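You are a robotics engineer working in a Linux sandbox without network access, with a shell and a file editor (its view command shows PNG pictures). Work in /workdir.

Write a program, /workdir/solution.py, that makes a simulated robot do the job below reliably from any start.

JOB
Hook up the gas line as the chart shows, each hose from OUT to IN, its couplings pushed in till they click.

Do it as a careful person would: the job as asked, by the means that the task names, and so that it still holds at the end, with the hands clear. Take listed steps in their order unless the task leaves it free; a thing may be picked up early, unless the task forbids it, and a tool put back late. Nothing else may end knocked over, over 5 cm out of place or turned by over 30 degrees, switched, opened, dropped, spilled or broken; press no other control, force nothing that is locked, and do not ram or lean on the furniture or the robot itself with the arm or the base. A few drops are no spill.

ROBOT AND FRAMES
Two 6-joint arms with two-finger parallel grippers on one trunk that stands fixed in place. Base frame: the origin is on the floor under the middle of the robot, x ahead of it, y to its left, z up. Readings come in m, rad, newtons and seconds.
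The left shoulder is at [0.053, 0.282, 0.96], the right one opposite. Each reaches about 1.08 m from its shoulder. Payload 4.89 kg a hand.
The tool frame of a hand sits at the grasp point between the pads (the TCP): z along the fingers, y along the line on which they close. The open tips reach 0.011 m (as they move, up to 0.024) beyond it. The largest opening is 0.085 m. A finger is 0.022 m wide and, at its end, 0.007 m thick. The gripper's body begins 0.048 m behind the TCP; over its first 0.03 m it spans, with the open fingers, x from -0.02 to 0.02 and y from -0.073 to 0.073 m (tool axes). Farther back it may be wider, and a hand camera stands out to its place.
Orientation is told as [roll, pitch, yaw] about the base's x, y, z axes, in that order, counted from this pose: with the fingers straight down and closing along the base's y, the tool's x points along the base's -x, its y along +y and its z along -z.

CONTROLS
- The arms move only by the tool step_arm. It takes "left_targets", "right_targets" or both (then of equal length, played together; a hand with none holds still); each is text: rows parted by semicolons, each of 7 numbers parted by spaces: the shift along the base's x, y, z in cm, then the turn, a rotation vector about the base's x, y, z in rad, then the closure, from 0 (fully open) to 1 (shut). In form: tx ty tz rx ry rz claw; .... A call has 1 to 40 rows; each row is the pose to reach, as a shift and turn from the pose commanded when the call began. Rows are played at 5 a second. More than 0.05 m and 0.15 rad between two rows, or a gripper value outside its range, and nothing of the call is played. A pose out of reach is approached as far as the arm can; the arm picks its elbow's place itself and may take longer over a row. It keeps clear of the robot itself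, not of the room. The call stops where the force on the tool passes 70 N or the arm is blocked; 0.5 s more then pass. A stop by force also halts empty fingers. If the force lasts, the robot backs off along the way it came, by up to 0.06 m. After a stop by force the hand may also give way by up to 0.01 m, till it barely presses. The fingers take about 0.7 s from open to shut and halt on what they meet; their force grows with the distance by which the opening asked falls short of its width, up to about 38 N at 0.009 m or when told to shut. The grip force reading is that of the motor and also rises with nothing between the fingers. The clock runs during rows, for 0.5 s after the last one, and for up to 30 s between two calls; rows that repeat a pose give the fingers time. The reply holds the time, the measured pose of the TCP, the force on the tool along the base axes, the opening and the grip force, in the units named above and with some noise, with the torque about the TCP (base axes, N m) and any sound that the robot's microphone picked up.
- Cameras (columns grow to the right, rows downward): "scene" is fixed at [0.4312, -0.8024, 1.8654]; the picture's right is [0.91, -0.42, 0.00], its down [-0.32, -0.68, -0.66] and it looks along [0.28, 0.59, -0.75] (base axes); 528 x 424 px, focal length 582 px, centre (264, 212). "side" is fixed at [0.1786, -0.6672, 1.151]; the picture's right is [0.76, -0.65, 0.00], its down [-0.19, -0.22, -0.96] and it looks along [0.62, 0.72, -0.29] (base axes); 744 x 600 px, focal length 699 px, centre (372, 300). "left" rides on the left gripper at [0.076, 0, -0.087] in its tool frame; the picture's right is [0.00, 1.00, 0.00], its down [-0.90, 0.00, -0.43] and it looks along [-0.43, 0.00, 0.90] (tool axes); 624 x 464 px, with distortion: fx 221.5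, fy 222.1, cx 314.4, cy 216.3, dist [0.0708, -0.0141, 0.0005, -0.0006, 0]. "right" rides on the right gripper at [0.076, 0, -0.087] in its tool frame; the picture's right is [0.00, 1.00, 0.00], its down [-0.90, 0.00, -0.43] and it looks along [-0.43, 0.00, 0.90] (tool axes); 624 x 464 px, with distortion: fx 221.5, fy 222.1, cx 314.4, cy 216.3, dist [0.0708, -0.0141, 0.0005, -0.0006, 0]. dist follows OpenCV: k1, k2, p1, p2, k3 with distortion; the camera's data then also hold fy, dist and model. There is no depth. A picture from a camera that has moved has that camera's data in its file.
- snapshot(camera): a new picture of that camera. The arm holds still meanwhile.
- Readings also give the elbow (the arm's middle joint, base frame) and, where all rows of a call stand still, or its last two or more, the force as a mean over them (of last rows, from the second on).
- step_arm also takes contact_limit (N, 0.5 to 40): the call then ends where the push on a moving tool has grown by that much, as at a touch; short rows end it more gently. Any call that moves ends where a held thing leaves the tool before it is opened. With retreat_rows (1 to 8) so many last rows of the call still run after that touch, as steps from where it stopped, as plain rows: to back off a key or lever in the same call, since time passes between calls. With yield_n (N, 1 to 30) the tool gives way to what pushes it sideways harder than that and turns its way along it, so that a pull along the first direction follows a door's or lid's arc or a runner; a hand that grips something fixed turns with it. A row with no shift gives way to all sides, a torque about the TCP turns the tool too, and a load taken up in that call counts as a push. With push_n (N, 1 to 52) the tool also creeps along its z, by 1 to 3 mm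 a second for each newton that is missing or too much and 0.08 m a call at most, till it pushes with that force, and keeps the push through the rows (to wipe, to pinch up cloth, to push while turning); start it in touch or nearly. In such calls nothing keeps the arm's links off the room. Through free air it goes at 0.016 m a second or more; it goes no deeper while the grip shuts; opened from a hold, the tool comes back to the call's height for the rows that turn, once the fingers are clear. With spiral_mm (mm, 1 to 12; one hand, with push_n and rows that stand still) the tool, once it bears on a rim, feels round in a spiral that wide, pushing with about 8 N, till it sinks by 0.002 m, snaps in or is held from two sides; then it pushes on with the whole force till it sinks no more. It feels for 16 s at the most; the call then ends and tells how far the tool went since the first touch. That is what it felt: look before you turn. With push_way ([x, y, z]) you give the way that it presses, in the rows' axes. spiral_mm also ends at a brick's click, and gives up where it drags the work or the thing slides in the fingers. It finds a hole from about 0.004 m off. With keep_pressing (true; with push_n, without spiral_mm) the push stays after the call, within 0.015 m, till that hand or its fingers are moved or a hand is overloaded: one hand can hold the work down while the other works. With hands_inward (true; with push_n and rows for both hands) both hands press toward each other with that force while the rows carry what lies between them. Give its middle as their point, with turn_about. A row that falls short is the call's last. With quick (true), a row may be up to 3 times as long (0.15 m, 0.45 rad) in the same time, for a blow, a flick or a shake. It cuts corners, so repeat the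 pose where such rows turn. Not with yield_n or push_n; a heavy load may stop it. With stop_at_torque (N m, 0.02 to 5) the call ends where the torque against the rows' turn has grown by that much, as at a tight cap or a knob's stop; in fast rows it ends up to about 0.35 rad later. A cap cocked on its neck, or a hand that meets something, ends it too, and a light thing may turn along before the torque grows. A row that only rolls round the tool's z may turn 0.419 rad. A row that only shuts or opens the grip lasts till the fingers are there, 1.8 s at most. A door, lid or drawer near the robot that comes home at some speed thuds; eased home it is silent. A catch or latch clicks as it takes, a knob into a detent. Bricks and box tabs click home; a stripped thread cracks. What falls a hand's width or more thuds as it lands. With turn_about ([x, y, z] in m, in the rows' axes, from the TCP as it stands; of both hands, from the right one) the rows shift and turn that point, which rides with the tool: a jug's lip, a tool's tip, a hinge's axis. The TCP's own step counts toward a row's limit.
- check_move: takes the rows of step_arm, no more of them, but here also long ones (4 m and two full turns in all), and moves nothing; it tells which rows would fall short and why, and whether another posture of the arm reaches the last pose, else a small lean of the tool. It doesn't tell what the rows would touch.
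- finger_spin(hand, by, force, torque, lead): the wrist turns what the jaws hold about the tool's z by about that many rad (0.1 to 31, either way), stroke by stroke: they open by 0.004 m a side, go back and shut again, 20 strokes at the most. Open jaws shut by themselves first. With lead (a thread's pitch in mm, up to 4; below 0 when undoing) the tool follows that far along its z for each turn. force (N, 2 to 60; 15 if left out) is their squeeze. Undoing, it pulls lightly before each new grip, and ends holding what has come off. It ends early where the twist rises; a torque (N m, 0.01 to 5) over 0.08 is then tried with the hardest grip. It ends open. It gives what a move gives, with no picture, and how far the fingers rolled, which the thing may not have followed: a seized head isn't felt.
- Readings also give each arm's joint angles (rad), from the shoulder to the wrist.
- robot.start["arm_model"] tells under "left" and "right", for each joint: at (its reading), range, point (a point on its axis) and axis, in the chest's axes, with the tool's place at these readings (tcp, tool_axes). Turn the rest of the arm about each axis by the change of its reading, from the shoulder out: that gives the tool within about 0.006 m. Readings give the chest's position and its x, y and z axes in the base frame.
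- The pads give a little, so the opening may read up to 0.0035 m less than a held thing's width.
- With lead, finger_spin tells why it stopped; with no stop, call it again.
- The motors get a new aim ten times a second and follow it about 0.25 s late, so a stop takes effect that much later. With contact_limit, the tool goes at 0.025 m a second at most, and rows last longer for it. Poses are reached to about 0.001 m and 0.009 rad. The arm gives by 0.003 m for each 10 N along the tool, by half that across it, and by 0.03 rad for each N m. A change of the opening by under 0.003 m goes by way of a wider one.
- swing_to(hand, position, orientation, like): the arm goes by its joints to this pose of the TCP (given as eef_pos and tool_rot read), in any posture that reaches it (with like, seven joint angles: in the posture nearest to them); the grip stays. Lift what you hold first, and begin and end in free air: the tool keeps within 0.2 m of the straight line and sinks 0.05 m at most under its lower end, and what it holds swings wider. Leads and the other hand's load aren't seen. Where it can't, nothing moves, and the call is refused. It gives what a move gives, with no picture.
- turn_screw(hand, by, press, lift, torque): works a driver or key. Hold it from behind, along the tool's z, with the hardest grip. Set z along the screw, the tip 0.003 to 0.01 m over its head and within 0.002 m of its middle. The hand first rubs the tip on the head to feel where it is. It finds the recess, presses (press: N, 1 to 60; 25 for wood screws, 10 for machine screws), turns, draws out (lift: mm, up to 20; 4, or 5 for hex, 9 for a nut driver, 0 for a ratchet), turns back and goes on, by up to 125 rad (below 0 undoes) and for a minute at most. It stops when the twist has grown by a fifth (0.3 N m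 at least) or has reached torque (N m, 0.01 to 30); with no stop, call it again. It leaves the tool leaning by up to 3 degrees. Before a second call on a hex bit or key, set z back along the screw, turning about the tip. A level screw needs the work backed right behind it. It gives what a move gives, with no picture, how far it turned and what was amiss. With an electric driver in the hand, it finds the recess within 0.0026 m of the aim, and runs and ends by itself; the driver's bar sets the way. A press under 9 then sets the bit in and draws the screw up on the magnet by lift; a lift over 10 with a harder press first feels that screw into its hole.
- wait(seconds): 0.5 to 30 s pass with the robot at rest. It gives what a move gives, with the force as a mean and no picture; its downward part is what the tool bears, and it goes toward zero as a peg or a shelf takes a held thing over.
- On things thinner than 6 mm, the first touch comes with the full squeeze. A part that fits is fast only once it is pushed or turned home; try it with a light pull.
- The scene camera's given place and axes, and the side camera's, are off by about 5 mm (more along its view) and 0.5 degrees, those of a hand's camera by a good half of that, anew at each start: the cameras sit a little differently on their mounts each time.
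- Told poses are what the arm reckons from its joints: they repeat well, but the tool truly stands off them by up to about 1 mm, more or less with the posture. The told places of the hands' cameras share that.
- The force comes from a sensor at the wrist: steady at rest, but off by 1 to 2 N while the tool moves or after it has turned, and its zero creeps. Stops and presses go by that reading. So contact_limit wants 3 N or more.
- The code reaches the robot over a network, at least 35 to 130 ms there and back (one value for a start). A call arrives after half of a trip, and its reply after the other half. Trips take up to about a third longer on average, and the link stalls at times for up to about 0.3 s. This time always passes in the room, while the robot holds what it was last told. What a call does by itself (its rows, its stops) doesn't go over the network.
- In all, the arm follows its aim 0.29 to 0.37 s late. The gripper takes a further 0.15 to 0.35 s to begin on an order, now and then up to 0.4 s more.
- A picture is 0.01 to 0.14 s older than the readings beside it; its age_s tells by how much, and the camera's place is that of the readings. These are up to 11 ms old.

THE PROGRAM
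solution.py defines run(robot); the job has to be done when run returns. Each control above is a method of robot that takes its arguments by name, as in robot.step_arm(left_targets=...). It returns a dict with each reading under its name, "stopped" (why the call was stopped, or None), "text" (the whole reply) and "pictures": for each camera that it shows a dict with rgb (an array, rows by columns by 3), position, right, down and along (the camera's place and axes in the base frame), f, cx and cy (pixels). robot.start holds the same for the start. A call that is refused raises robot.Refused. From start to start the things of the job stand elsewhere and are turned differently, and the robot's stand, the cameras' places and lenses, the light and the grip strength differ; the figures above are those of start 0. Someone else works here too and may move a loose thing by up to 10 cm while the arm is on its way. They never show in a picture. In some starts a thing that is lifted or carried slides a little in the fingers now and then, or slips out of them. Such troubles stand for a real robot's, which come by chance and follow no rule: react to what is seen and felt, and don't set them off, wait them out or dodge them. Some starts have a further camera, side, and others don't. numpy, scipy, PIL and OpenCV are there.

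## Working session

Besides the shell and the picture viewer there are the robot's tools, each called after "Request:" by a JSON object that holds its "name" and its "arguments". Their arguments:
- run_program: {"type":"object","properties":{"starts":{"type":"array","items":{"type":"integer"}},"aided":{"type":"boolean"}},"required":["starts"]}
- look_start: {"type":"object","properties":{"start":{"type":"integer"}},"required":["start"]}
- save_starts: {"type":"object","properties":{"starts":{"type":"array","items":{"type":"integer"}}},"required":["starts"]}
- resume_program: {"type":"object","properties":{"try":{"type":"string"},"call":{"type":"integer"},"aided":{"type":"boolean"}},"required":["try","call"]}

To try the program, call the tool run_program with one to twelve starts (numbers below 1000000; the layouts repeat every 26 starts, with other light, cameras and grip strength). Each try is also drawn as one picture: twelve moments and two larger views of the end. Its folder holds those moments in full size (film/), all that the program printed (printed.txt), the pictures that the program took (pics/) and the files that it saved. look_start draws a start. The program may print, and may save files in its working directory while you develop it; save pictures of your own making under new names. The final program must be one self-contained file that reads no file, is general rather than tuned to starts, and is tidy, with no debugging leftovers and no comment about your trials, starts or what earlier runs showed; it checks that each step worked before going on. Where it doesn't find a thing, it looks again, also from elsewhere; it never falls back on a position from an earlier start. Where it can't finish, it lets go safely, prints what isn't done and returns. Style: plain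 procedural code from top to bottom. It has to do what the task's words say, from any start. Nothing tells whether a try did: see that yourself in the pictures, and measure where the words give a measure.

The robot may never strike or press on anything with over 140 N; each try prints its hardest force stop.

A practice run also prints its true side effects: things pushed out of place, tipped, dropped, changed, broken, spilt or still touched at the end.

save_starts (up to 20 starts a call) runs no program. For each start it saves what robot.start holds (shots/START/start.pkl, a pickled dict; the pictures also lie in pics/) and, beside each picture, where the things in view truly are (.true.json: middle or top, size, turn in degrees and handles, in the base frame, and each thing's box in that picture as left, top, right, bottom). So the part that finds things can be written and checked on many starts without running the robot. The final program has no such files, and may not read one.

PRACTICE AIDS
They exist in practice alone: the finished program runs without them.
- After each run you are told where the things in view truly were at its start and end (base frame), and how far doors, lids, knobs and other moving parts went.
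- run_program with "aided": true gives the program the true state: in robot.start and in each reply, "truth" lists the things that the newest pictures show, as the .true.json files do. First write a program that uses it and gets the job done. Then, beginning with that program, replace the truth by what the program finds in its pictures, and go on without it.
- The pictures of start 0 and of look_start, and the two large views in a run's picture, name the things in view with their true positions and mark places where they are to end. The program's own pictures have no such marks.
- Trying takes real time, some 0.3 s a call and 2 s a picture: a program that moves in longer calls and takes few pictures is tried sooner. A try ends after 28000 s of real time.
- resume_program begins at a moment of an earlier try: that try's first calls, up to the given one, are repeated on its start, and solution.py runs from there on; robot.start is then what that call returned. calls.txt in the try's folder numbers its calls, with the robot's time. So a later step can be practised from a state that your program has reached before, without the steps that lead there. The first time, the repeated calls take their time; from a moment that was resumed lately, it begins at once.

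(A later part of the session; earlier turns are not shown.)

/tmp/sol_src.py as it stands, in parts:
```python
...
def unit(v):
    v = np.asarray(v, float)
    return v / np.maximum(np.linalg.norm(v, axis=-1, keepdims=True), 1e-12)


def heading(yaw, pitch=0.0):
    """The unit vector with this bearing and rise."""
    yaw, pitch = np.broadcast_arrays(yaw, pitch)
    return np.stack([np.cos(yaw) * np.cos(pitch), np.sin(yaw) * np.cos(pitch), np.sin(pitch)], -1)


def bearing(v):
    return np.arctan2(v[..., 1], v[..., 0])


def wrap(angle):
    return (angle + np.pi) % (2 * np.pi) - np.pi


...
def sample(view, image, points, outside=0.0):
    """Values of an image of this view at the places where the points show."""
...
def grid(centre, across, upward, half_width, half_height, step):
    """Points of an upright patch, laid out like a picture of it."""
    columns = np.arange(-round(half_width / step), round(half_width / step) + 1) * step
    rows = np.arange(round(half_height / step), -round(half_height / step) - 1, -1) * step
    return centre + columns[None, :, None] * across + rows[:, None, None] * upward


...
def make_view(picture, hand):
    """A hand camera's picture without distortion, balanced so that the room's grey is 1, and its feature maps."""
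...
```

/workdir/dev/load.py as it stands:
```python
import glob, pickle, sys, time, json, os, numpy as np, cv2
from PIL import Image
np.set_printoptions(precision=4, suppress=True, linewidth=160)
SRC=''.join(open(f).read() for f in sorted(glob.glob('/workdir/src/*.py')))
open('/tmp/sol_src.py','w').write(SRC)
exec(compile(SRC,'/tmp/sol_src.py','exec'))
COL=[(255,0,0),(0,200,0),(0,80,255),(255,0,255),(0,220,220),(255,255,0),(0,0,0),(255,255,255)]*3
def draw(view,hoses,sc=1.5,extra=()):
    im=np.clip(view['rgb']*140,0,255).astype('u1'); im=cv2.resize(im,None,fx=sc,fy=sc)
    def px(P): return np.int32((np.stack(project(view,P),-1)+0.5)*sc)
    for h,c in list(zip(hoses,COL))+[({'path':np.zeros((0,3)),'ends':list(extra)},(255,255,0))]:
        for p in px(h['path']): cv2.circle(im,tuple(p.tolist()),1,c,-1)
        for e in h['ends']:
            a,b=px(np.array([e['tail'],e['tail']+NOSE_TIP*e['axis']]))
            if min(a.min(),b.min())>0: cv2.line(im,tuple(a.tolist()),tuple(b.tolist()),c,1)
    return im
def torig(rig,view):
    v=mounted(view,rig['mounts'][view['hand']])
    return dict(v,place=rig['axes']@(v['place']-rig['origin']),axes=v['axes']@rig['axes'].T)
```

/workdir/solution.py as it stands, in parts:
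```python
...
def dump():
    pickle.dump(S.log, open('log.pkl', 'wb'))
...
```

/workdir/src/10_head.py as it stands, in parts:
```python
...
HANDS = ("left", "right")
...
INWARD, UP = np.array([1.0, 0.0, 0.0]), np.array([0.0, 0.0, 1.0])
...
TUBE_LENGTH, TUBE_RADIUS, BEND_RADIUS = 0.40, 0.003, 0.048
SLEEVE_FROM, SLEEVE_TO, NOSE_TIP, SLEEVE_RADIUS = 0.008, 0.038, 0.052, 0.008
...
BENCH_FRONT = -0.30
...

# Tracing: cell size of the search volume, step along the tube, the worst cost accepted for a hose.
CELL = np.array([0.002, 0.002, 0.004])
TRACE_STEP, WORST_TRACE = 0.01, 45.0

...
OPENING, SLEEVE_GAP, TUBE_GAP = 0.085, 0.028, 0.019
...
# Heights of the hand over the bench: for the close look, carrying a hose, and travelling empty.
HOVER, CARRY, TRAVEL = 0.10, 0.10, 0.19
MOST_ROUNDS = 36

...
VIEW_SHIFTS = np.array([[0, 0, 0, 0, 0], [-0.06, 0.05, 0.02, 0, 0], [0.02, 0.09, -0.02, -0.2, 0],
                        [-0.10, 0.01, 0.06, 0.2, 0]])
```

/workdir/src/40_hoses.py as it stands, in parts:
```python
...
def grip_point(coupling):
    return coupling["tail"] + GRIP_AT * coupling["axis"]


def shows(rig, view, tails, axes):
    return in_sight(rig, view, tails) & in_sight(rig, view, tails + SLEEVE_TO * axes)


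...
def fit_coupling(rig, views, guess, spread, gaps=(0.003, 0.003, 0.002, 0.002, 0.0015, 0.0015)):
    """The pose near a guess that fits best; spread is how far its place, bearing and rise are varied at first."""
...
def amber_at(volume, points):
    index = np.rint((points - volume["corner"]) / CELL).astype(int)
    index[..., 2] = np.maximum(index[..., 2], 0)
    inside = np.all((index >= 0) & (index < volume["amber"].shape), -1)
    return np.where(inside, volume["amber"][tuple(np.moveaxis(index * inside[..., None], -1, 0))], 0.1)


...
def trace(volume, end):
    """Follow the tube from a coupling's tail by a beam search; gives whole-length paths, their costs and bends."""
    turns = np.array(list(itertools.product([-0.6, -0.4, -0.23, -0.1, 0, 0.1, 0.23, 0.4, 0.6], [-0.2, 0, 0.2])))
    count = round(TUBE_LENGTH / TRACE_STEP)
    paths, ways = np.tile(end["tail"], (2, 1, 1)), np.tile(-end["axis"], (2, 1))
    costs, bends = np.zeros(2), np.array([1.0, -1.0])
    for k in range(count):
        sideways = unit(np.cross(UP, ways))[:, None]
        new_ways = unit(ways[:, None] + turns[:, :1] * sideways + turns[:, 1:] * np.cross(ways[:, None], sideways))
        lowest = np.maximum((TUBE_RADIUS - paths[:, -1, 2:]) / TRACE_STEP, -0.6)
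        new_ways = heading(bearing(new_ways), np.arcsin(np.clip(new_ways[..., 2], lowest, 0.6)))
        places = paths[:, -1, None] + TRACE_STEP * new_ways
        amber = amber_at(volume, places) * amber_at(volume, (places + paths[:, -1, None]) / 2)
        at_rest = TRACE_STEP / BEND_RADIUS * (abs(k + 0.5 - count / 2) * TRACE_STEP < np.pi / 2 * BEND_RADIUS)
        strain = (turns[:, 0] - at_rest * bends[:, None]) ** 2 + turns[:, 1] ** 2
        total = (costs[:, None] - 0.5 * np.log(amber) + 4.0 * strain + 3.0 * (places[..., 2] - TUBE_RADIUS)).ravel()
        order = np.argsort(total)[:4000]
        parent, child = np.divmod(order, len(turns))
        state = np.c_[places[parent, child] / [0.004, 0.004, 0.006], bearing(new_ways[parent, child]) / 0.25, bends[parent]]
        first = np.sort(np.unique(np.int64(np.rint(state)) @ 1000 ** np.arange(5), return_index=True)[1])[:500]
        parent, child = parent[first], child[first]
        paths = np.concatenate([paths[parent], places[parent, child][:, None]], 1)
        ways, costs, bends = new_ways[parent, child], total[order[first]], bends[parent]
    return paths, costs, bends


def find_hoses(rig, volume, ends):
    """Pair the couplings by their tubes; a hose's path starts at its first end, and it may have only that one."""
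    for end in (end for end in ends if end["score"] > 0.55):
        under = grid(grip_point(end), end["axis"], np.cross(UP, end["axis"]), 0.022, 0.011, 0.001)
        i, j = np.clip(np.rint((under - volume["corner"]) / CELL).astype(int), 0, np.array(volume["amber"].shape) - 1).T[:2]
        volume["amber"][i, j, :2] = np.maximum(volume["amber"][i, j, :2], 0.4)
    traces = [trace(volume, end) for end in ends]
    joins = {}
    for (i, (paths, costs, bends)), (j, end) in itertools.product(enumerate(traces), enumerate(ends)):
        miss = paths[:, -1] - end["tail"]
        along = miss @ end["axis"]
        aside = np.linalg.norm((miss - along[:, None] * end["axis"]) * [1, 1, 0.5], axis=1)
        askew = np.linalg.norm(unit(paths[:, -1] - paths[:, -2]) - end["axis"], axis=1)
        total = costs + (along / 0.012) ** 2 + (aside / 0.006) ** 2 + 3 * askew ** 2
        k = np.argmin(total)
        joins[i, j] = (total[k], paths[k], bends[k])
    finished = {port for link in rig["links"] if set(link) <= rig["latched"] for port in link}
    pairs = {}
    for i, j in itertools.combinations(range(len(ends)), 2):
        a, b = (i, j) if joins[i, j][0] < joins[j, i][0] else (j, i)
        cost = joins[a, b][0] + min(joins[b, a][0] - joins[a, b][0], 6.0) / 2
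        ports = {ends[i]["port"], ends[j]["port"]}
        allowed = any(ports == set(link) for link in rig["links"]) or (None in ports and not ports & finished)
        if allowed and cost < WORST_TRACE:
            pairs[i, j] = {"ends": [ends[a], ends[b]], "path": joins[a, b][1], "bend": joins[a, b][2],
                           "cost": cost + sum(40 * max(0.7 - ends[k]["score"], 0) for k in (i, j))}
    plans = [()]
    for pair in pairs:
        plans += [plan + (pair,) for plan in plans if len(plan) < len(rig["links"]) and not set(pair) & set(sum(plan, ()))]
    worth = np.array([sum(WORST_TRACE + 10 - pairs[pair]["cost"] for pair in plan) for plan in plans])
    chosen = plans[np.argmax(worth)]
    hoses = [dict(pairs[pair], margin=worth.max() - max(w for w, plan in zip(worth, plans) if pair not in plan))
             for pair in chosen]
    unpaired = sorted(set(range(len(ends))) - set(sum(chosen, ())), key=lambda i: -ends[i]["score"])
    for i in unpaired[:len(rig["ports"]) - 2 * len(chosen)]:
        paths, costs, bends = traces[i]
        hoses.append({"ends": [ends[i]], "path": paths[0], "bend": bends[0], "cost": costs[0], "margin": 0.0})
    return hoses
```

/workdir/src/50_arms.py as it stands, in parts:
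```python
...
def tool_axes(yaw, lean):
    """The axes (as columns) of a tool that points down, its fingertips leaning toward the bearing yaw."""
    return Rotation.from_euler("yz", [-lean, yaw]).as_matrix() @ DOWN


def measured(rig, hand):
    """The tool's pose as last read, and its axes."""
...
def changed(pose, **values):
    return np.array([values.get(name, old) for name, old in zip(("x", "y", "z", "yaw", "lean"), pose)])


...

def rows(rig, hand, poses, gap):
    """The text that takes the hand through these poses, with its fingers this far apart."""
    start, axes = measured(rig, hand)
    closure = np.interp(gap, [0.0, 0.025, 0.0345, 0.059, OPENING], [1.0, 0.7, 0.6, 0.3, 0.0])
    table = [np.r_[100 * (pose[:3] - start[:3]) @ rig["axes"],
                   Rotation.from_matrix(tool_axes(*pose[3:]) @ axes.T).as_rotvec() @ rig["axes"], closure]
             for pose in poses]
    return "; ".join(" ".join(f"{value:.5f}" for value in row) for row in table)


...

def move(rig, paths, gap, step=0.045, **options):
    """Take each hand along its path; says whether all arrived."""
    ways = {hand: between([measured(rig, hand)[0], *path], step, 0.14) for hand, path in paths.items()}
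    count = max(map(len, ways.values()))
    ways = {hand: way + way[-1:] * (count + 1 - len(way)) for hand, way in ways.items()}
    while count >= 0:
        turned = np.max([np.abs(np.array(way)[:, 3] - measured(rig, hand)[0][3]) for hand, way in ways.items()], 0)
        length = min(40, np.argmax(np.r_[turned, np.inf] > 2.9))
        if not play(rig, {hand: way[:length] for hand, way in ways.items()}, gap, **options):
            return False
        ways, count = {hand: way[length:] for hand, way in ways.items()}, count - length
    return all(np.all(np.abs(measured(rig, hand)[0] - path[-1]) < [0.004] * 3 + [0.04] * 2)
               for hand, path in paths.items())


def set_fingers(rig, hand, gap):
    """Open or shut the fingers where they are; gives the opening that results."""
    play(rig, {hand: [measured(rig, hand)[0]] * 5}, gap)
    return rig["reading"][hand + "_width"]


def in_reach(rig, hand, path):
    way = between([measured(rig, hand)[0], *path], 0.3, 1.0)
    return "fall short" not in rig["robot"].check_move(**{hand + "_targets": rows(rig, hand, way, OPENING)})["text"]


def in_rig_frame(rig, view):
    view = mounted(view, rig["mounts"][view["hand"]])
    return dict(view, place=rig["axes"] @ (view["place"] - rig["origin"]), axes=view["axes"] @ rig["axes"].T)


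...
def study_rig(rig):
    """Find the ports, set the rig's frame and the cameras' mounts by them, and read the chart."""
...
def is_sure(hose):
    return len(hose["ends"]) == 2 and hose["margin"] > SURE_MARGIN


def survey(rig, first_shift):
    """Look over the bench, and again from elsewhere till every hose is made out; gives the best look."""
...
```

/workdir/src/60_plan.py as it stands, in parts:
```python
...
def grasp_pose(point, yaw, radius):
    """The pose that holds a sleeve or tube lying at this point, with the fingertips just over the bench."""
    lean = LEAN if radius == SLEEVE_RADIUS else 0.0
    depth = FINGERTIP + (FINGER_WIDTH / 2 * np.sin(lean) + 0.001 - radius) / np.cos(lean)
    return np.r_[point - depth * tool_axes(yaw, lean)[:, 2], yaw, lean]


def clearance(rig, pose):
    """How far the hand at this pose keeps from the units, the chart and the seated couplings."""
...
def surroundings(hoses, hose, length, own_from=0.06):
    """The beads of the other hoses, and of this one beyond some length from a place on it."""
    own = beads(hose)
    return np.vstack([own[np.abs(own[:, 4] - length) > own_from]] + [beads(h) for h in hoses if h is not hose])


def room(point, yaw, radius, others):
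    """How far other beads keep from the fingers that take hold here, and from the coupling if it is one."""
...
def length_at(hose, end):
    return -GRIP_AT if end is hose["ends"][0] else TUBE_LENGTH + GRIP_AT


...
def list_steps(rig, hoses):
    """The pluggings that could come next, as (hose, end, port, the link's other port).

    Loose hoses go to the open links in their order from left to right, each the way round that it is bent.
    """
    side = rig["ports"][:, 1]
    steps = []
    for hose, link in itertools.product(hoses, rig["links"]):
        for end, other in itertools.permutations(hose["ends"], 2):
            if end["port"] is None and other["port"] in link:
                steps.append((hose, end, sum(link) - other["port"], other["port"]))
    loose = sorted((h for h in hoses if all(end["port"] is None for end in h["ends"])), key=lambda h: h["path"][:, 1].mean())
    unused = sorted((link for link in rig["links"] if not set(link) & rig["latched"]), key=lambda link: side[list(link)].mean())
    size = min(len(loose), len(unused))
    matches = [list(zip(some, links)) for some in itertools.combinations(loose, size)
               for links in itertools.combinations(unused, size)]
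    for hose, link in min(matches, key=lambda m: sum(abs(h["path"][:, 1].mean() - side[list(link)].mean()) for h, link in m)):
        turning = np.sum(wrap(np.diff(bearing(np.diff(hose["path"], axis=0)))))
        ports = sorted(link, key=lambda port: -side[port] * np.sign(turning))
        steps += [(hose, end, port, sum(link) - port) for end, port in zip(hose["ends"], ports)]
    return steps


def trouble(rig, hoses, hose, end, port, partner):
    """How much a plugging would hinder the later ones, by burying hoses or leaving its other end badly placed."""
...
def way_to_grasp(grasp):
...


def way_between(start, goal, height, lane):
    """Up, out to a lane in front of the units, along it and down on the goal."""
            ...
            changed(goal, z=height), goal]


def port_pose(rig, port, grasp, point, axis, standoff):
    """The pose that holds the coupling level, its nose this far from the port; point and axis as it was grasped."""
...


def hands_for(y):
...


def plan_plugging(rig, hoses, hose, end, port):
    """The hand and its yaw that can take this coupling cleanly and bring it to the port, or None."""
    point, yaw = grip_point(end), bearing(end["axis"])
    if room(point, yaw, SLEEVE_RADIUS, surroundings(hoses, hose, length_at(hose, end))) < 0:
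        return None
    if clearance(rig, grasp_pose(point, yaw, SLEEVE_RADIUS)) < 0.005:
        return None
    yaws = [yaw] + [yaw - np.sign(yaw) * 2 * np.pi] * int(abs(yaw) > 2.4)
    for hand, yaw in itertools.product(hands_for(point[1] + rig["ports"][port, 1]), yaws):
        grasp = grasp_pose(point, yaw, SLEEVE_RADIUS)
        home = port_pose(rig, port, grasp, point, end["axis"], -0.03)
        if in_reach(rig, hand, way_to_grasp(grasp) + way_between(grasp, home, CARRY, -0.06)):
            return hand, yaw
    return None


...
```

```bash
cd /workdir; python3 - <<'E'
s=open('src/10_head.py').read()
s=s.replace("TRACE_STEP, WORST_TRACE = 0.01, 45.0","TRACE_STEP, WORST_TRACE, SURE_MARGIN = 0.01, 45.0, 6.0")
s=s.replace("the worst cost accepted for a hose.","the worst cost accepted for a hose,\n# and by how much a pairing of couplings must beat any other.")
s=s.replace("HOVER, CARRY, TRAVEL = 0.10, 0.10, 0.19\n","HOVER, CARRY, TRAVEL = 0.10, 0.10, 0.23\n\n# How far a held coupling hangs low, and how near and far a hose's loose end trails beside the plugged one.\nSAG, TRAILING = 0.001, (0.07, 0.19)\n")
open('src/10_head.py','w').write(s)

s=open('src/40_hoses.py').read()
s=s.replace('''        hoses.append({"ends": [ends[i]], "path": paths[0], "bend": bends[0], "cost": costs[0], "margin": 0.0})
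    return hoses''','''        guess = {"tail": paths[0, -1], "axis": unit(paths[0, -1] - paths[0, -2]), "port": None, "score": 0.0}
        hoses.append({"ends": [ends[i], guess], "path": paths[0], "cost": costs[0], "margin": 0.0})
    return [dict(hose, shown=amber_at(volume, hose["path"]) > 0.45) for hose in hoses]''')
s=s.replace("paths, costs, bends = traces[i]","paths, costs = traces[i]").replace("(i, (paths, costs, bends))","(i, (paths, costs))").replace("paths[k], bends[k])","paths[k])").replace(''' "bend": joins[a, b][2],''','').replace("return paths, costs, bends","return paths, costs").replace("whole-length paths, their costs and bends","whole-length paths and their costs")
s=s.replace("a hose's path starts at its first end, and it may have only that one.","a hose's path starts at its first end, and the other may be a guess.")
open('src/40_hoses.py','w').write(s)

s=open('src/50_arms.py').read()
a=s.index('def rows('); b=s.index('def move(')
s=s[:a]+'''def closure(gap):
    return np.interp(gap, [0.0, 0.025, 0.0345, 0.059, OPENING], [1.0, 0.7, 0.6, 0.3, 0.0])


def rows(rig, hand, poses, gap):
    """The rows that take the hand through these poses, with its fingers this far apart."""
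    start, axes = measured(rig, hand)
    return [np.r_[100 * (pose[:3] - start[:3]) @ rig["axes"],
                  Rotation.from_matrix(tool_axes(*pose[3:]) @ axes.T).as_rotvec() @ rig["axes"], closure(gap)]
            for pose in poses]


def still(gap, count):
    return [np.r_[np.zeros(6), closure(gap)]] * count


def targets(tables):
    return {hand + "_targets": "; ".join(" ".join(f"{value:.5f}" for value in row) for row in table)
            for hand, table in tables.items()}


def play(rig, tables, **options):
    """One call of step_arm; says whether it ran to its end, and keeps what was heard."""
    rig["reading"] = rig["robot"].step_arm(**targets(tables), **options)
    rig["heard"] += [line for line in rig["reading"]["text"].splitlines() if line.startswith("heard")]
    return not rig["reading"]["stopped"]


'''+s[b:]
s=s.replace("if not play(rig, {hand: way[:length] for hand, way in ways.items()}, gap, **options):","if not play(rig, {hand: rows(rig, hand, way[:length], gap) for hand, way in ways.items()}, **options):")
s=s.replace("play(rig, {hand: [measured(rig, hand)[0]] * 5}, gap)","play(rig, {hand: still(gap, 5)})")
s=s.replace('''check_move(**{hand + "_targets": rows(rig, hand, way, OPENING)})''','''check_move(**targets({hand: rows(rig, hand, way, OPENING)}))''')
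s=s.replace('''len(hose["ends"]) == 2 and hose["margin"]''','''hose["margin"]''')
open('src/50_arms.py','w').write(s)

s=open('src/60_plan.py').read()
s=s[:s.index('def plan_plugging')]
s=s.replace('''key=lambda m: sum(abs(h["path"][:, 1].mean() - side[list(link)].mean()) for h, link in m)):''','''key=misfit):''')
s=s.replace('''    side = rig["ports"][:, 1]
    steps = []
''','''    side = rig["ports"][:, 1]

    def misfit(match):
        return sum((h["path"][:, 1].mean() - side[list(link)].mean()) ** 2 - is_sure(h) for h, link in match)

    steps = []
''')
s+='''def handle_at(hose, end):
    """A place to take hold: its point, the hand's yaw, its radius, its length along the hose, and its coupling."""
    return {"point": grip_point(end), "yaw": bearing(end["axis"]), "radius": SLEEVE_RADIUS,
            "length": length_at(hose, end), "end": end}


def pose_at(handle):
    return grasp_pose(handle["point"], handle["yaw"], handle["radius"])


def room_at(hoses, hose, handle):
    return room(handle["point"], handle["yaw"], handle["radius"], surroundings(hoses, hose, handle["length"]))


def is_free(rig, hoses, hose, handle):
    """Whether the fingers can take hold here without meeting anything else."""
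    return (handle["point"][0] > BENCH_FRONT and room_at(hoses, hose, handle) > 0
            and clearance(rig, pose_at(handle)) > 0.005)


def plan_plugging(rig, hoses, hose, end, port):
    """The hand that can take this coupling cleanly and bring it to the port, and its handle; or None."""
    handle = handle_at(hose, end)
    if not is_sure(hose) or not is_free(rig, hoses, hose, handle):
        return None
    yaws = [yaw for yaw in (handle["yaw"], handle["yaw"] - np.sign(handle["yaw"]) * 2 * np.pi) if abs(yaw) < 3.9]
    for hand, yaw in itertools.product(hands_for(handle["point"][1] + rig["ports"][port, 1]), yaws):
        grasp = pose_at(dict(handle, yaw=yaw))
        home = port_pose(rig, port, grasp, handle["point"], end["axis"], -0.025)
        if in_reach(rig, hand, way_to_grasp(grasp) + way_between(grasp, home, CARRY, LANE)):
            return hand, dict(handle, yaw=yaw)
    return None


def list_handles(rig, hoses, hose, end):
    """The free places on a hose, nearest to this end first, each with the yaw nearer to zero."""
    handles = [handle_at(hose, e) for e in hose["ends"] if e["port"] is None and e["score"] > 0.5]
    fixed = [length_at(hose, e) for e in hose["ends"] if e["port"] is not None]
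    path = hose["path"]
    for k in range(2, len(path) - 2):
        if hose["shown"][k] and path[k, 2] < 0.016 and all(abs(k * TRACE_STEP - length) > 0.15 for length in fixed):
            handles.append({"point": changed(path[k], z=TUBE_RADIUS), "yaw": bearing(path[k + 2] - path[k - 2]),
                            "radius": TUBE_RADIUS, "length": k * TRACE_STEP, "end": None})
    handles = [dict(handle, yaw=wrap(2 * handle["yaw"]) / 2) for handle in handles]
    return sorted((handle for handle in handles if is_free(rig, hoses, hose, handle)),
                  key=lambda handle: abs(handle["length"] - length_at(hose, end)))


def list_spots(rig, hoses, hose, end, port, handle):
    """Poses at which to lay the handle down so that the end comes free, best first."""
    wanted = handle_at(hose, end)
    apart = abs(handle["length"] - wanted["length"])
    fixed = next((e for e in hose["ends"] if e["port"] is not None), None)
    others = surroundings(hoses, hose, wanted["length"], TUBE_LENGTH - 0.15 if fixed else 1.0)
    pull = 6.0 * is_free(rig, hoses, hose, wanted)
    turns = {0.0} | {np.clip(-wanted["yaw"], -most, most) for most in (0.8, 1.6) if apart < 0.08}
    spots = []
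    for dx, dy, turn in itertools.product(np.arange(-9, 6) * 0.025, np.arange(-8, 9) * 0.025, turns):
        laid = dict(handle, point=changed(handle["point"], z=handle["radius"]) + [dx, dy, 0], yaw=handle["yaw"] + turn)
        point = laid["point"] + Rotation.from_euler("z", turn).apply(wanted["point"] - handle["point"])
        yaw, shift = wanted["yaw"] + turn, np.hypot(dx, dy)
        if shift < 0.03 + 0.1 * apart or min(point[0], laid["point"][0]) < BENCH_FRONT + 0.04:
            continue
        cost = 2 * shift + 0.3 * abs(yaw) + pull * np.linalg.norm(point - rig["ports"][port] + 0.12 * INWARD)
        if fixed:
            if np.linalg.norm(laid["point"] - fixed["tail"]) > 0.8 * abs(handle["length"] - length_at(hose, fixed)):
                continue
            beside = abs(point[1] - fixed["tail"][1])
            cost += 30 * abs(beside - np.clip(beside, *TRAILING))
        if clearance(rig, pose_at(laid)) < 0.01:
            continue
        cost += 3 * np.clip(1 - room(point, yaw, SLEEVE_RADIUS, others) / 0.02, 0, 1.5)
        cost += 4 * max(1 - clearance(rig, grasp_pose(point, yaw, SLEEVE_RADIUS)) / (0.03 + 0.15 * apart), 0)
        cost += 0.5 * (room(laid["point"], laid["yaw"], laid["radius"], others) < 0)
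        spots.append((cost, pose_at(laid)))
    return [pose for _, pose in sorted(spots, key=lambda spot: spot[0])]


def plan_shift(rig, hoses, hose, end, port):
    """A hand, a handle and a way that lay this end where it can be taken; or None."""
    handles = list_handles(rig, hoses, hose, end)
    skipped = 3 * rig["setbacks"].count(port) % max(len(handles), 1)
    for handle in (handles[skipped:] + handles[:skipped])[::4][:5]:
        grasp = pose_at(handle)
        hands = [hand for hand in hands_for(grasp[1]) if in_reach(rig, hand, way_to_grasp(grasp))]
        if not hands:
            continue
        drawn = grasp + np.r_[0.005 * UP, 0, 0]
        if room_at(hoses, hose, handle_at(hose, end)) < 0:
            way = heading(handle["yaw"])
            back = drawn + np.r_[0.04 * way * np.sign(way @ (handle["point"] - grip_point(end))), 0, 0]
            drawn = back if clearance(rig, back) > 0.005 else drawn
        for spot, hand in itertools.product(list_spots(rig, hoses, hose, end, port, handle)[:24:3], hands):
            way = [drawn] + way_between(drawn, spot, CARRY - 0.015, LANE - 0.01)
            if in_reach(rig, hand, way_to_grasp(grasp) + way):
                return hand, handle, way
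    return None


def choose(rig, hoses):
    """The best thing to do next as (port, hand, handle, way): a plugging if there is no way, else a shift."""
    queue = [(trouble(rig, hoses, *step) + 10 * (not is_sure(step[0])), False, step[:3]) for step in list_steps(rig, hoses)]
    queue += [(cost + SHIFT_TROUBLE, True, step) for cost, _, step in queue]
    for _, shifting, step in sorted(queue, key=lambda entry: entry[0]):
        plan = plan_shift(rig, hoses, *step) if shifting else plan_plugging(rig, hoses, *step)
        if plan:
            return step[2], plan[0], plan[1], plan[2] if shifting else None
    return None

'''
open('src/60_plan.py','w').write(s)
s=open('src/10_head.py').read()
s=s.replace("MOST_ROUNDS = 36","\n# Where hoses are carried past the ports, what an extra move of a hose counts in planning, and when to give up.\nLANE, SHIFT_TROUBLE, MOST_ROUNDS = -0.06, 1.5, 36")
open('src/10_head.py','w').write(s)
E
cat > src/70_act.py <<'E'

# ---------------------------------------------------------------- handling

def look_closer(rig, hand, handle, views):
    """The handle as the hand sees it from just above, or None if it is no longer there."""
    view, end = look(rig, hand), handle["end"]
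    if end is None:
        across = heading(handle["yaw"] + np.pi / 2)
        offsets = np.linspace(-0.008, 0.008, 17)
        amber = sample(view, view["amber"], grid(handle["point"], across, heading(handle["yaw"]), 0.008, 0.006, 0.001)).mean(0)
        if amber.max() < 0.6:
            return None
        return dict(handle, point=handle["point"] + across * np.average(offsets, weights=amber ** 2))
    fit = fit_coupling(rig, [view], end, [0.004, 0.004, 0, 0.1, 0])
    moved = np.linalg.norm(grip_point(fit) - handle["point"])
    if fit["score"] < 0.4 or moved > 0.012:
        return None
    if moved < 0.003:
        fit = fit_coupling(rig, [view] + views, fit, [0.001, 0.001, 0.002, 0.03, 0.06], (0.002, 0.0015, 0.0015, 0.0015))
    turn = wrap(bearing(fit["axis"]) - bearing(end["axis"]))
    return dict(handle, point=grip_point(fit), yaw=handle["yaw"] + turn, end=fit)


def gap_for(handle):
    return SLEEVE_GAP if handle["end"] else TUBE_GAP


def holds(rig, hand, handle):
    return abs(rig["reading"][hand + "_width"] + 0.0005 - 2 * handle["radius"]) < 0.003


def set_down(rig, hand, pose, gap):
    """Go down on a pose, feeling for anything in the way; says whether nothing was."""
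    if measured(rig, hand)[0][2] > pose[2] + 0.04:
        move(rig, {hand: [changed(pose, z=pose[2] + 0.035)]}, gap, step=0.03)
    if move(rig, {hand: [pose]}, gap, step=0.005, contact_limit=8):
        return True
    here = measured(rig, hand)[0]
    move(rig, {hand: [changed(here, z=here[2] + 0.002)]}, gap)
    return False


def take(rig, hand, handle, views):
    """Grasp a handle; gives it as it was found and the hand's pose on it, or None."""
    gap = gap_for(handle)
    if not move(rig, {hand: way_to_grasp(pose_at(handle))[:-1]}, gap):
        return None
    handle = look_closer(rig, hand, handle, views)
    if handle is None or clearance(rig, pose_at(handle)) < 0.002:
        return None
    low = changed(handle["point"], z=max(handle["point"][2] - 0.003, handle["radius"]))
    set_down(rig, hand, pose_at(dict(handle, point=low)), gap)
    if measured(rig, hand)[0][2] > pose_at(handle)[2] + 0.003:
        return None
    set_fingers(rig, hand, 0.0)
    return (handle, measured(rig, hand)[0]) if holds(rig, hand, handle) else None


def push_home(rig, hand, reach_mm):
    """Feel the nose into the port and push; says whether it latched, by its click or by a light pull."""
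    def pull():
        return rig["reading"][hand + "_wrist_force"] @ rig["axes"][0]

    free, rig["heard"] = pull(), []
    play(rig, {hand: still(0.0, 2)}, push_n=22, push_way=rig["axes"][0].tolist(), spiral_mm=reach_mm)
    home = measured(rig, hand)[0]
    play(rig, {hand: rows(rig, hand, [changed(home, x=home[0] - 0.0035)] * 3, 0.0)})
    fast = pull() - free > 4.0
    clicked = any("snap" in line for line in rig["heard"]) and "pop" not in rig["heard"][-1]
    if fast:
        play(rig, {hand: [np.r_[0.3 * rig["axes"][0], 0, 0, 0, closure(0.0)]]})
    return fast or clicked


def plug(rig, hand, port, handle, grasp):
    """Carry the held coupling to the port and latch it; if that fails, lay it down again."""
    ready = port_pose(rig, port, grasp, handle["point"], handle["end"]["axis"], 0.010)
    second = any(port in link and set(link) & rig["latched"] for link in rig["links"])
    if move(rig, {hand: way_between(grasp, ready, CARRY, LANE if second else 2 * LANE)[:-1]}, 0.0, step=0.025):
        for reach_mm in (7, 10):
            if not holds(rig, hand, handle) or not move(rig, {hand: [ready]}, 0.0, step=0.005, contact_limit=12):
                break
            if push_home(rig, hand, reach_mm):
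                rig["latched"].add(port)
                return True
    if rig["reading"][hand + "_width"] > 0.003:
        here = measured(rig, hand)[0]
        clear = changed(here, x=min(here[0], ready[0] - 0.01))
        spot = changed(grasp, x=min(grasp[0], -0.08))
        if move(rig, {hand: [clear] + way_between(clear, spot, CARRY, LANE)[:-1]}, 0.0, step=0.025):
            set_down(rig, hand, spot, 0.0)
    return False


def shift_hose(rig, hand, handle, way):
    """Carry the held part of a hose along a way and lay it down at its end."""
    carried = move(rig, {hand: way[:-1]}, 0.0, step=0.02) and holds(rig, hand, handle)
    if carried:
        set_down(rig, hand, changed(way[-1], z=way[-1][2] + 0.002), 0.0)
    return carried


def withdraw(rig, hand, gap):
    """Let go and rise straight up."""
    if rig["reading"][hand + "_width"] < gap - 0.003:
        set_fingers(rig, hand, gap)
    here = measured(rig, hand)[0]
    move(rig, {hand: [changed(here, z=max(here[2], TRAVEL))]}, gap, step=0.035)


def unfinished(rig):
    return [link for link in rig["links"] if not set(link) <= rig["latched"]]


def hook_up(rig):
    """Survey the bench and do the best next thing, round after round, till all links are made."""
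    idle = 0
    for _ in range(MOST_ROUNDS):
        hoses, views = survey(rig, idle)
        if not unfinished(rig):
            return
        plan = choose(rig, hoses)
        if plan is None:
            idle += 1
            if idle == len(VIEW_SHIFTS):
                return
            continue
        port, hand, handle, way = plan
        held = take(rig, hand, handle, views)
        done = held and (shift_hose(rig, hand, held[0], way) if way else plug(rig, hand, port, *held))
        withdraw(rig, hand, gap_for(handle))
        idle = 0
        if not done:
            rig["setbacks"].append(port)


def run(robot):
    rig = {"robot": robot, "reading": robot.start, "heard": [], "latched": set(), "setbacks": [],
           "origin": np.zeros(3), "axes": np.eye(3), "mounts": {hand: np.zeros(6) for hand in HANDS}}
    if not study_rig(rig):
        print("Not done: the ports or the chart could not be made out, so no hose is plugged in.")
        return
    hook_up(rig)
    for out_port, in_port in unfinished(rig):
        print(f"Not done: the hose from port {out_port + 1} (OUT) to port {in_port + 1} (IN), counted from the left.")
    if not unfinished(rig):
        print("The gas line is hooked up as the chart shows.")
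E
cat > dev/debug.py <<'E'


# ======== development hooks
import pickle, time as _time
_LOG = []
def _r(a, n=3):
    return np.round(np.asarray(a, float), n).tolist()
def _say(rig, *a):
    print('%.0f' % rig['reading']['time'], *a, file=open('log.txt', 'a'))
def _state(rig):
    return pickle.loads(pickle.dumps({k: v for k, v in rig.items() if k not in ('robot', 'reading', 'raw')}))
_look = look
def look(rig, hand):
    reply = rig["robot"].snapshot(camera=hand)
    pic = reply["pictures"][hand]
    rig.setdefault('raw', []).append((hand, pic, reply.get('truth')))
    return in_rig_frame(rig, make_view(pic, hand))
def _keep(rig, kind, count, **kw):
    _LOG.append(1)
    pickle.dump(dict(kind=kind, time=rig['reading']['time'], rig=_state(rig), raw=rig['raw'][-count:], **kw), open('d%02d_%s.pkl' % (len(_LOG), kind), 'wb'))
_read_bench = read_bench
def read_bench(rig, views):
    hoses = _read_bench(rig, views)
    _keep(rig, 'survey', len(views), hoses=hoses)
    _say(rig, 'd%d' % len(_LOG), 'survey', sorted(rig['latched']), ' '.join('<%s c%.0f m%.0f>' % (' '.join(str(e['port']) if e['port'] is not None else '(%.0f,%.0f,%.0f|%.1f|%.1f)' % (*(grip_point(e) * 1000), bearing(e['axis']), e['score']) for e in h['ends']), h['cost'], h['margin']) for h in hoses if any(e['port'] is None for e in h['ends']) or h['cost'] > 25))
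    return hoses
_choose = choose
def choose(rig, hoses):
    plan = _choose(rig, hoses)
    _say(rig, '  plan', plan and (plan[0], plan[1], _r(plan[2]['point']), _r(plan[2]['yaw'], 2), plan[2]['radius'], 'SHIFT %s' % _r(plan[3][-1]) if plan[3] else 'plug'), [(s[2], round(float(trouble(rig, hoses, *s)), 1)) for s in list_steps(rig, hoses)])
    return plan
_look_closer = look_closer
def look_closer(rig, hand, handle, views):
    new = _look_closer(rig, hand, handle, views)
    _keep(rig, 'close', 1, handle=handle, new=new)
    _say(rig, '  d%d close' % len(_LOG), new and (_r(1000 * (new['point'] - handle['point']), 1), _r(new['point'][2] * 1000, 1), new['end'] and (_r(new['end']['axis'][2], 2), _r(new['end']['score'], 2))))
    return new
_play = play
def play(rig, tables, **options):
    ok = _play(rig, tables, **options)
    notes = [l for l in rig['reading']['text'].splitlines() if l.startswith(('heard', 'stopped')) or 'first touch' in l or 'short' in l]
    if notes:
        h = list(tables)[0]
        _say(rig, '    ', list(options), _r(measured(rig, h)[0]), _r(rig['reading'][h + '_wrist_force'], 1), rig['reading'][h + '_width'], [n.replace('; the commanded pose is now the measured one', '').replace('it sank and bears again, or is held from two sides', 'sank')[-90:] for n in notes])
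    return ok
def _wrap(name):
    f = globals()[name]
    def g(rig, hand, *a, **k):
        out = f(rig, hand, *a, **k)
        if not out or name == 'push_home':
            _say(rig, '  ', name, bool(out), _r(measured(rig, hand)[0]), _r(rig['reading'][hand + '_wrist_force'], 1), rig['reading'][hand + '_width'])
        return out
    globals()[name] = g
for _n in ('take', 'push_home', 'plug', 'shift_hose', 'set_down'):
    _wrap(_n)
_move = move
def move(rig, paths, gap, **k):
    ok = _move(rig, paths, gap, **k)
    if not ok and not rig['reading']['stopped']:
        _say(rig, '    missed', {h: _r(measured(rig, h)[0] - p[-1]) for h, p in paths.items()})
    return ok
E
cat > mk.sh <<'E'
#!/bin/bash
cd /workdir
if [ "$1" = final ]; then cat src/*.py > solution.py; else cat src/*.py dev/debug.py > solution.py; fi
python3 -m py_compile solution.py && wc -l solution.py
E
chmod +x mk.sh; ./mk.sh
cat > dev/t_plan.py <<'E'
exec(open('dev/load.py').read())
def in_reach(rig,hand,path): return True
for d in sorted(glob.glob('runs/009_*')):
    L=pickle.load(open(d+'/log.pkl','rb'))
    class R:
        k=0
        def snapshot(s,camera): s.k+=1; return L[s.k-1][2]
    move=lambda *a,**k: True
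    rig={"robot": R(), "heard": [], "latched": set(), "setbacks": [], "origin": np.zeros(3), "axes": np.eye(3), "mounts": {hand: np.zeros(6) for hand in HANDS}}
    print(d,study_rig(rig),rig['row'],rig['solids'][2]); rig['robot'].k=6
    for l in L[6:]:
        rig['reading']=l[3]
        if d.endswith('t0'): print(measured(rig,l[1])[0])
    hoses,views=survey(rig,0)
    t0=time.time(); p=choose(rig,hoses)
    print([(s[2],np.round(s[1]['tail'][:2],2).tolist(),round(float(trouble(rig,hoses,*s)),1),bool(plan_plugging(rig,hoses,*s[:3]))) for s in list_steps(rig,hoses)])
    print(p[0],p[1],p[2]['point'],p[3] and p[3][-1],time.time()-t0)
    for s in list_steps(rig,hoses):
        if not plan_plugging(rig,hoses,*s[:3]):
            t0=time.time(); q=plan_shift(rig,hoses,*s[:3]); print('   shift',s[2],q and (q[1]['point'],q[1]['length'],q[2][-1]),round(time.time()-t0,1))
E
python3 dev/t_plan.py
```

```text
1154 solution.py
runs/009_start0 True (np.float64(-0.2592650597616416), np.float64(0.28799221890356247)) (array([ 0.1666, -0.2536,  0.    ]), array([0.2679, 0.2827, 0.3964]))
[-0.0828  0.1339  0.246   0.0018 -0.101 ]
[-0.0836 -0.1857  0.2466 -0.0025 -0.098 ]
[-0.0785  0.4339  0.2457  1.5663 -0.101 ]
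[-0.0784 -0.4862  0.2457 -1.567  -0.103 ]
[(5, [-0.05, -0.32], 2.5, True), (7, [-0.06, -0.41], 1.6, True), (6, [-0.12, -0.07], 0.0, True), (2, [-0.19, -0.13], 0.1, True), (4, [-0.19, 0.15], 0.0, True), (1, [-0.1, 0.19], 0.0, True), (3, [-0.06, 0.36], 3.3, True), (0, [-0.06, 0.46], 3.3, True)]
6 right [-0.1275 -0.0558  0.0083] None 0.01330709457397461
runs/009_start14 True (np.float64(-0.2597501446770448), np.float64(0.2886206732665858)) (array([ 0.1656, -0.2542,  0.    ]), array([0.2672, 0.2824, 0.3974]))
[(5, [0.14, -0.34], 1.7, False), (7, [0.1, -0.43], 0.8, True), (6, [-0.1, -0.03], 0.0, True), (2, [-0.2, -0.03], 4.6, True), (1, [-0.1, 0.11], 0.0, True), (4, [-0.19, 0.11], 4.5, True), (0, [0.08, 0.41], 1.4, True), (3, [0.12, 0.33], 6.9, False)]
6 right [-0.1021 -0.006   0.008 ] None 0.012279272079467773
   shift 5 (array([ 0.1211, -0.336 ,  0.003 ]), 0.02, array([ 0.1461, -0.361 ,  0.0245,  0.0184,  0.    ])) 0.1
   shift 3 (array([-0.0369,  0.2987,  0.003 ]), 0.21, array([-0.1119,  0.3987,  0.0245, -0.5682,  0.    ])) 0.1
runs/009_start16 True (np.float64(-0.25950410743810526), np.float64(0.28870497931083106)) (array([ 0.165 , -0.2538,  0.    ]), array([0.2673, 0.2835, 0.3975]))
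[(7, [0.04, -0.44], 1.3, True), (5, [0.03, -0.34], 6.9, True), (2, [-0.13, -0.13], 2.3, True), (6, [-0.04, -0.13], 0.0, False), (4, [-0.15, 0.19], 0.0, True), (1, [-0.07, 0.13], 0.0, False), (3, [-0.14, 0.32], 3.8, False), (0, [-0.1, 0.4], 3.4, True)]
4 left [-0.1578  0.1677  0.0082] None 0.015264511108398438
   shift 6 (array([-0.0488, -0.2742,  0.003 ]), 0.23, array([-0.1488, -0.2742,  0.0245,  0.8639,  0.    ])) 0.1
   shift 1 (array([-0.0793,  0.113 ,  0.008 ]), 0.42000000000000004, array([-0.149 ,  0.1106,  0.0267,  2.7147,  0.3   ])) 0.2
   shift 3 (array([-0.1629,  0.3246,  0.003 ]), 0.02, array([-0.1879,  0.3496,  0.0245,  0.    ,  0.    ])) 0.1
runs/009_start21 True (np.float64(-0.25998286914267565), np.float64(0.2886725452393927)) (array([ 0.1644, -0.2539,  0.    ]), array([0.2679, 0.2824, 0.3986]))
[(7, [0.09, -0.43], 0.0, True), (5, [0.08, -0.34], 0.1, True), (2, [-0.23, 0.05], 1.0, True), (6, [-0.15, 0.01], 0.0, True), (4, [-0.16, 0.18], 4.6, True), (1, [-0.06, 0.17], 1.6, False), (3, [-0.09, 0.32], 6.4, False), (0, [-0.15, 0.4], 5.3, True)]
7 right [ 0.1061 -0.4315  0.0092] None 0.013178110122680664
   shift 1 (array([-0.0734,  0.2922,  0.003 ]), 0.26, array([-0.1484,  0.3172,  0.0245, -1.2429,  0.    ])) 0.1
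   shift 3 (array([-0.1147,  0.3063,  0.003 ]), 0.03, array([-0.1147,  0.3813,  0.0245, -0.0751,  0.    ])) 0.1
runs/009_start22 True (np.float64(-0.2595381585483457), np.float64(0.28832467779638465)) (array([ 0.1674, -0.2541,  0.    ]), array([0.2682, 0.2837, 0.3989]))
[(7, [-0.08, -0.37], 1.5, True), (5, [-0.09, -0.32], 5.8, True), (6, [-0.1, -0.09], 0.0, True), (2, [-0.18, -0.14], 4.9, True), (1, [-0.07, 0.12], 0.0, True), (4, [-0.15, 0.08], 0.0, True), (3, [-0.04, 0.35], 4.5, True), (0, [-0.03, 0.45], 1.5, True)]
6 right [-0.1089 -0.0735  0.008 ] None 0.014144182205200195
runs/009_start25 True (np.float64(-0.25974396558896157), np.float64(0.288701879127865)) (array([ 0.1656, -0.2535,  0.    ]), array([0.2679, 0.2821, 0.3995]))
[(5, [-0.09, -0.33], 1.6, True), (7, [-0.12, -0.42], 0.6, True), (6, [-0.03, -0.02], 0.0, False), (2, [-0.12, -0.02], 0.0, True), (4, [-0.13, 0.2], 4.6, True), (1, [-0.03, 0.18], 0.0, False), (0, [-0.0, 0.43], 5.3, True), (3, [-0.04, 0.34], 6.6, False)]
2 left [-0.1227  0.0016  0.0081] None 0.015796899795532227
   shift 6 (array([-0.0621, -0.1774,  0.003 ]), 0.19, array([-0.1871, -0.1774,  0.0245,  0.1893,  0.    ])) 0.1
   shift 1 (array([-0.114 ,  0.3418,  0.003 ]), 0.15, array([-0.239 ,  0.3418,  0.0245,  0.6587,  0.    ])) 0.1
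   shift 3 (array([-0.1124,  0.3725,  0.003 ]), 0.3, array([-0.1124,  0.4225,  0.0245, -0.3339,  0.    ])) 0.1
```

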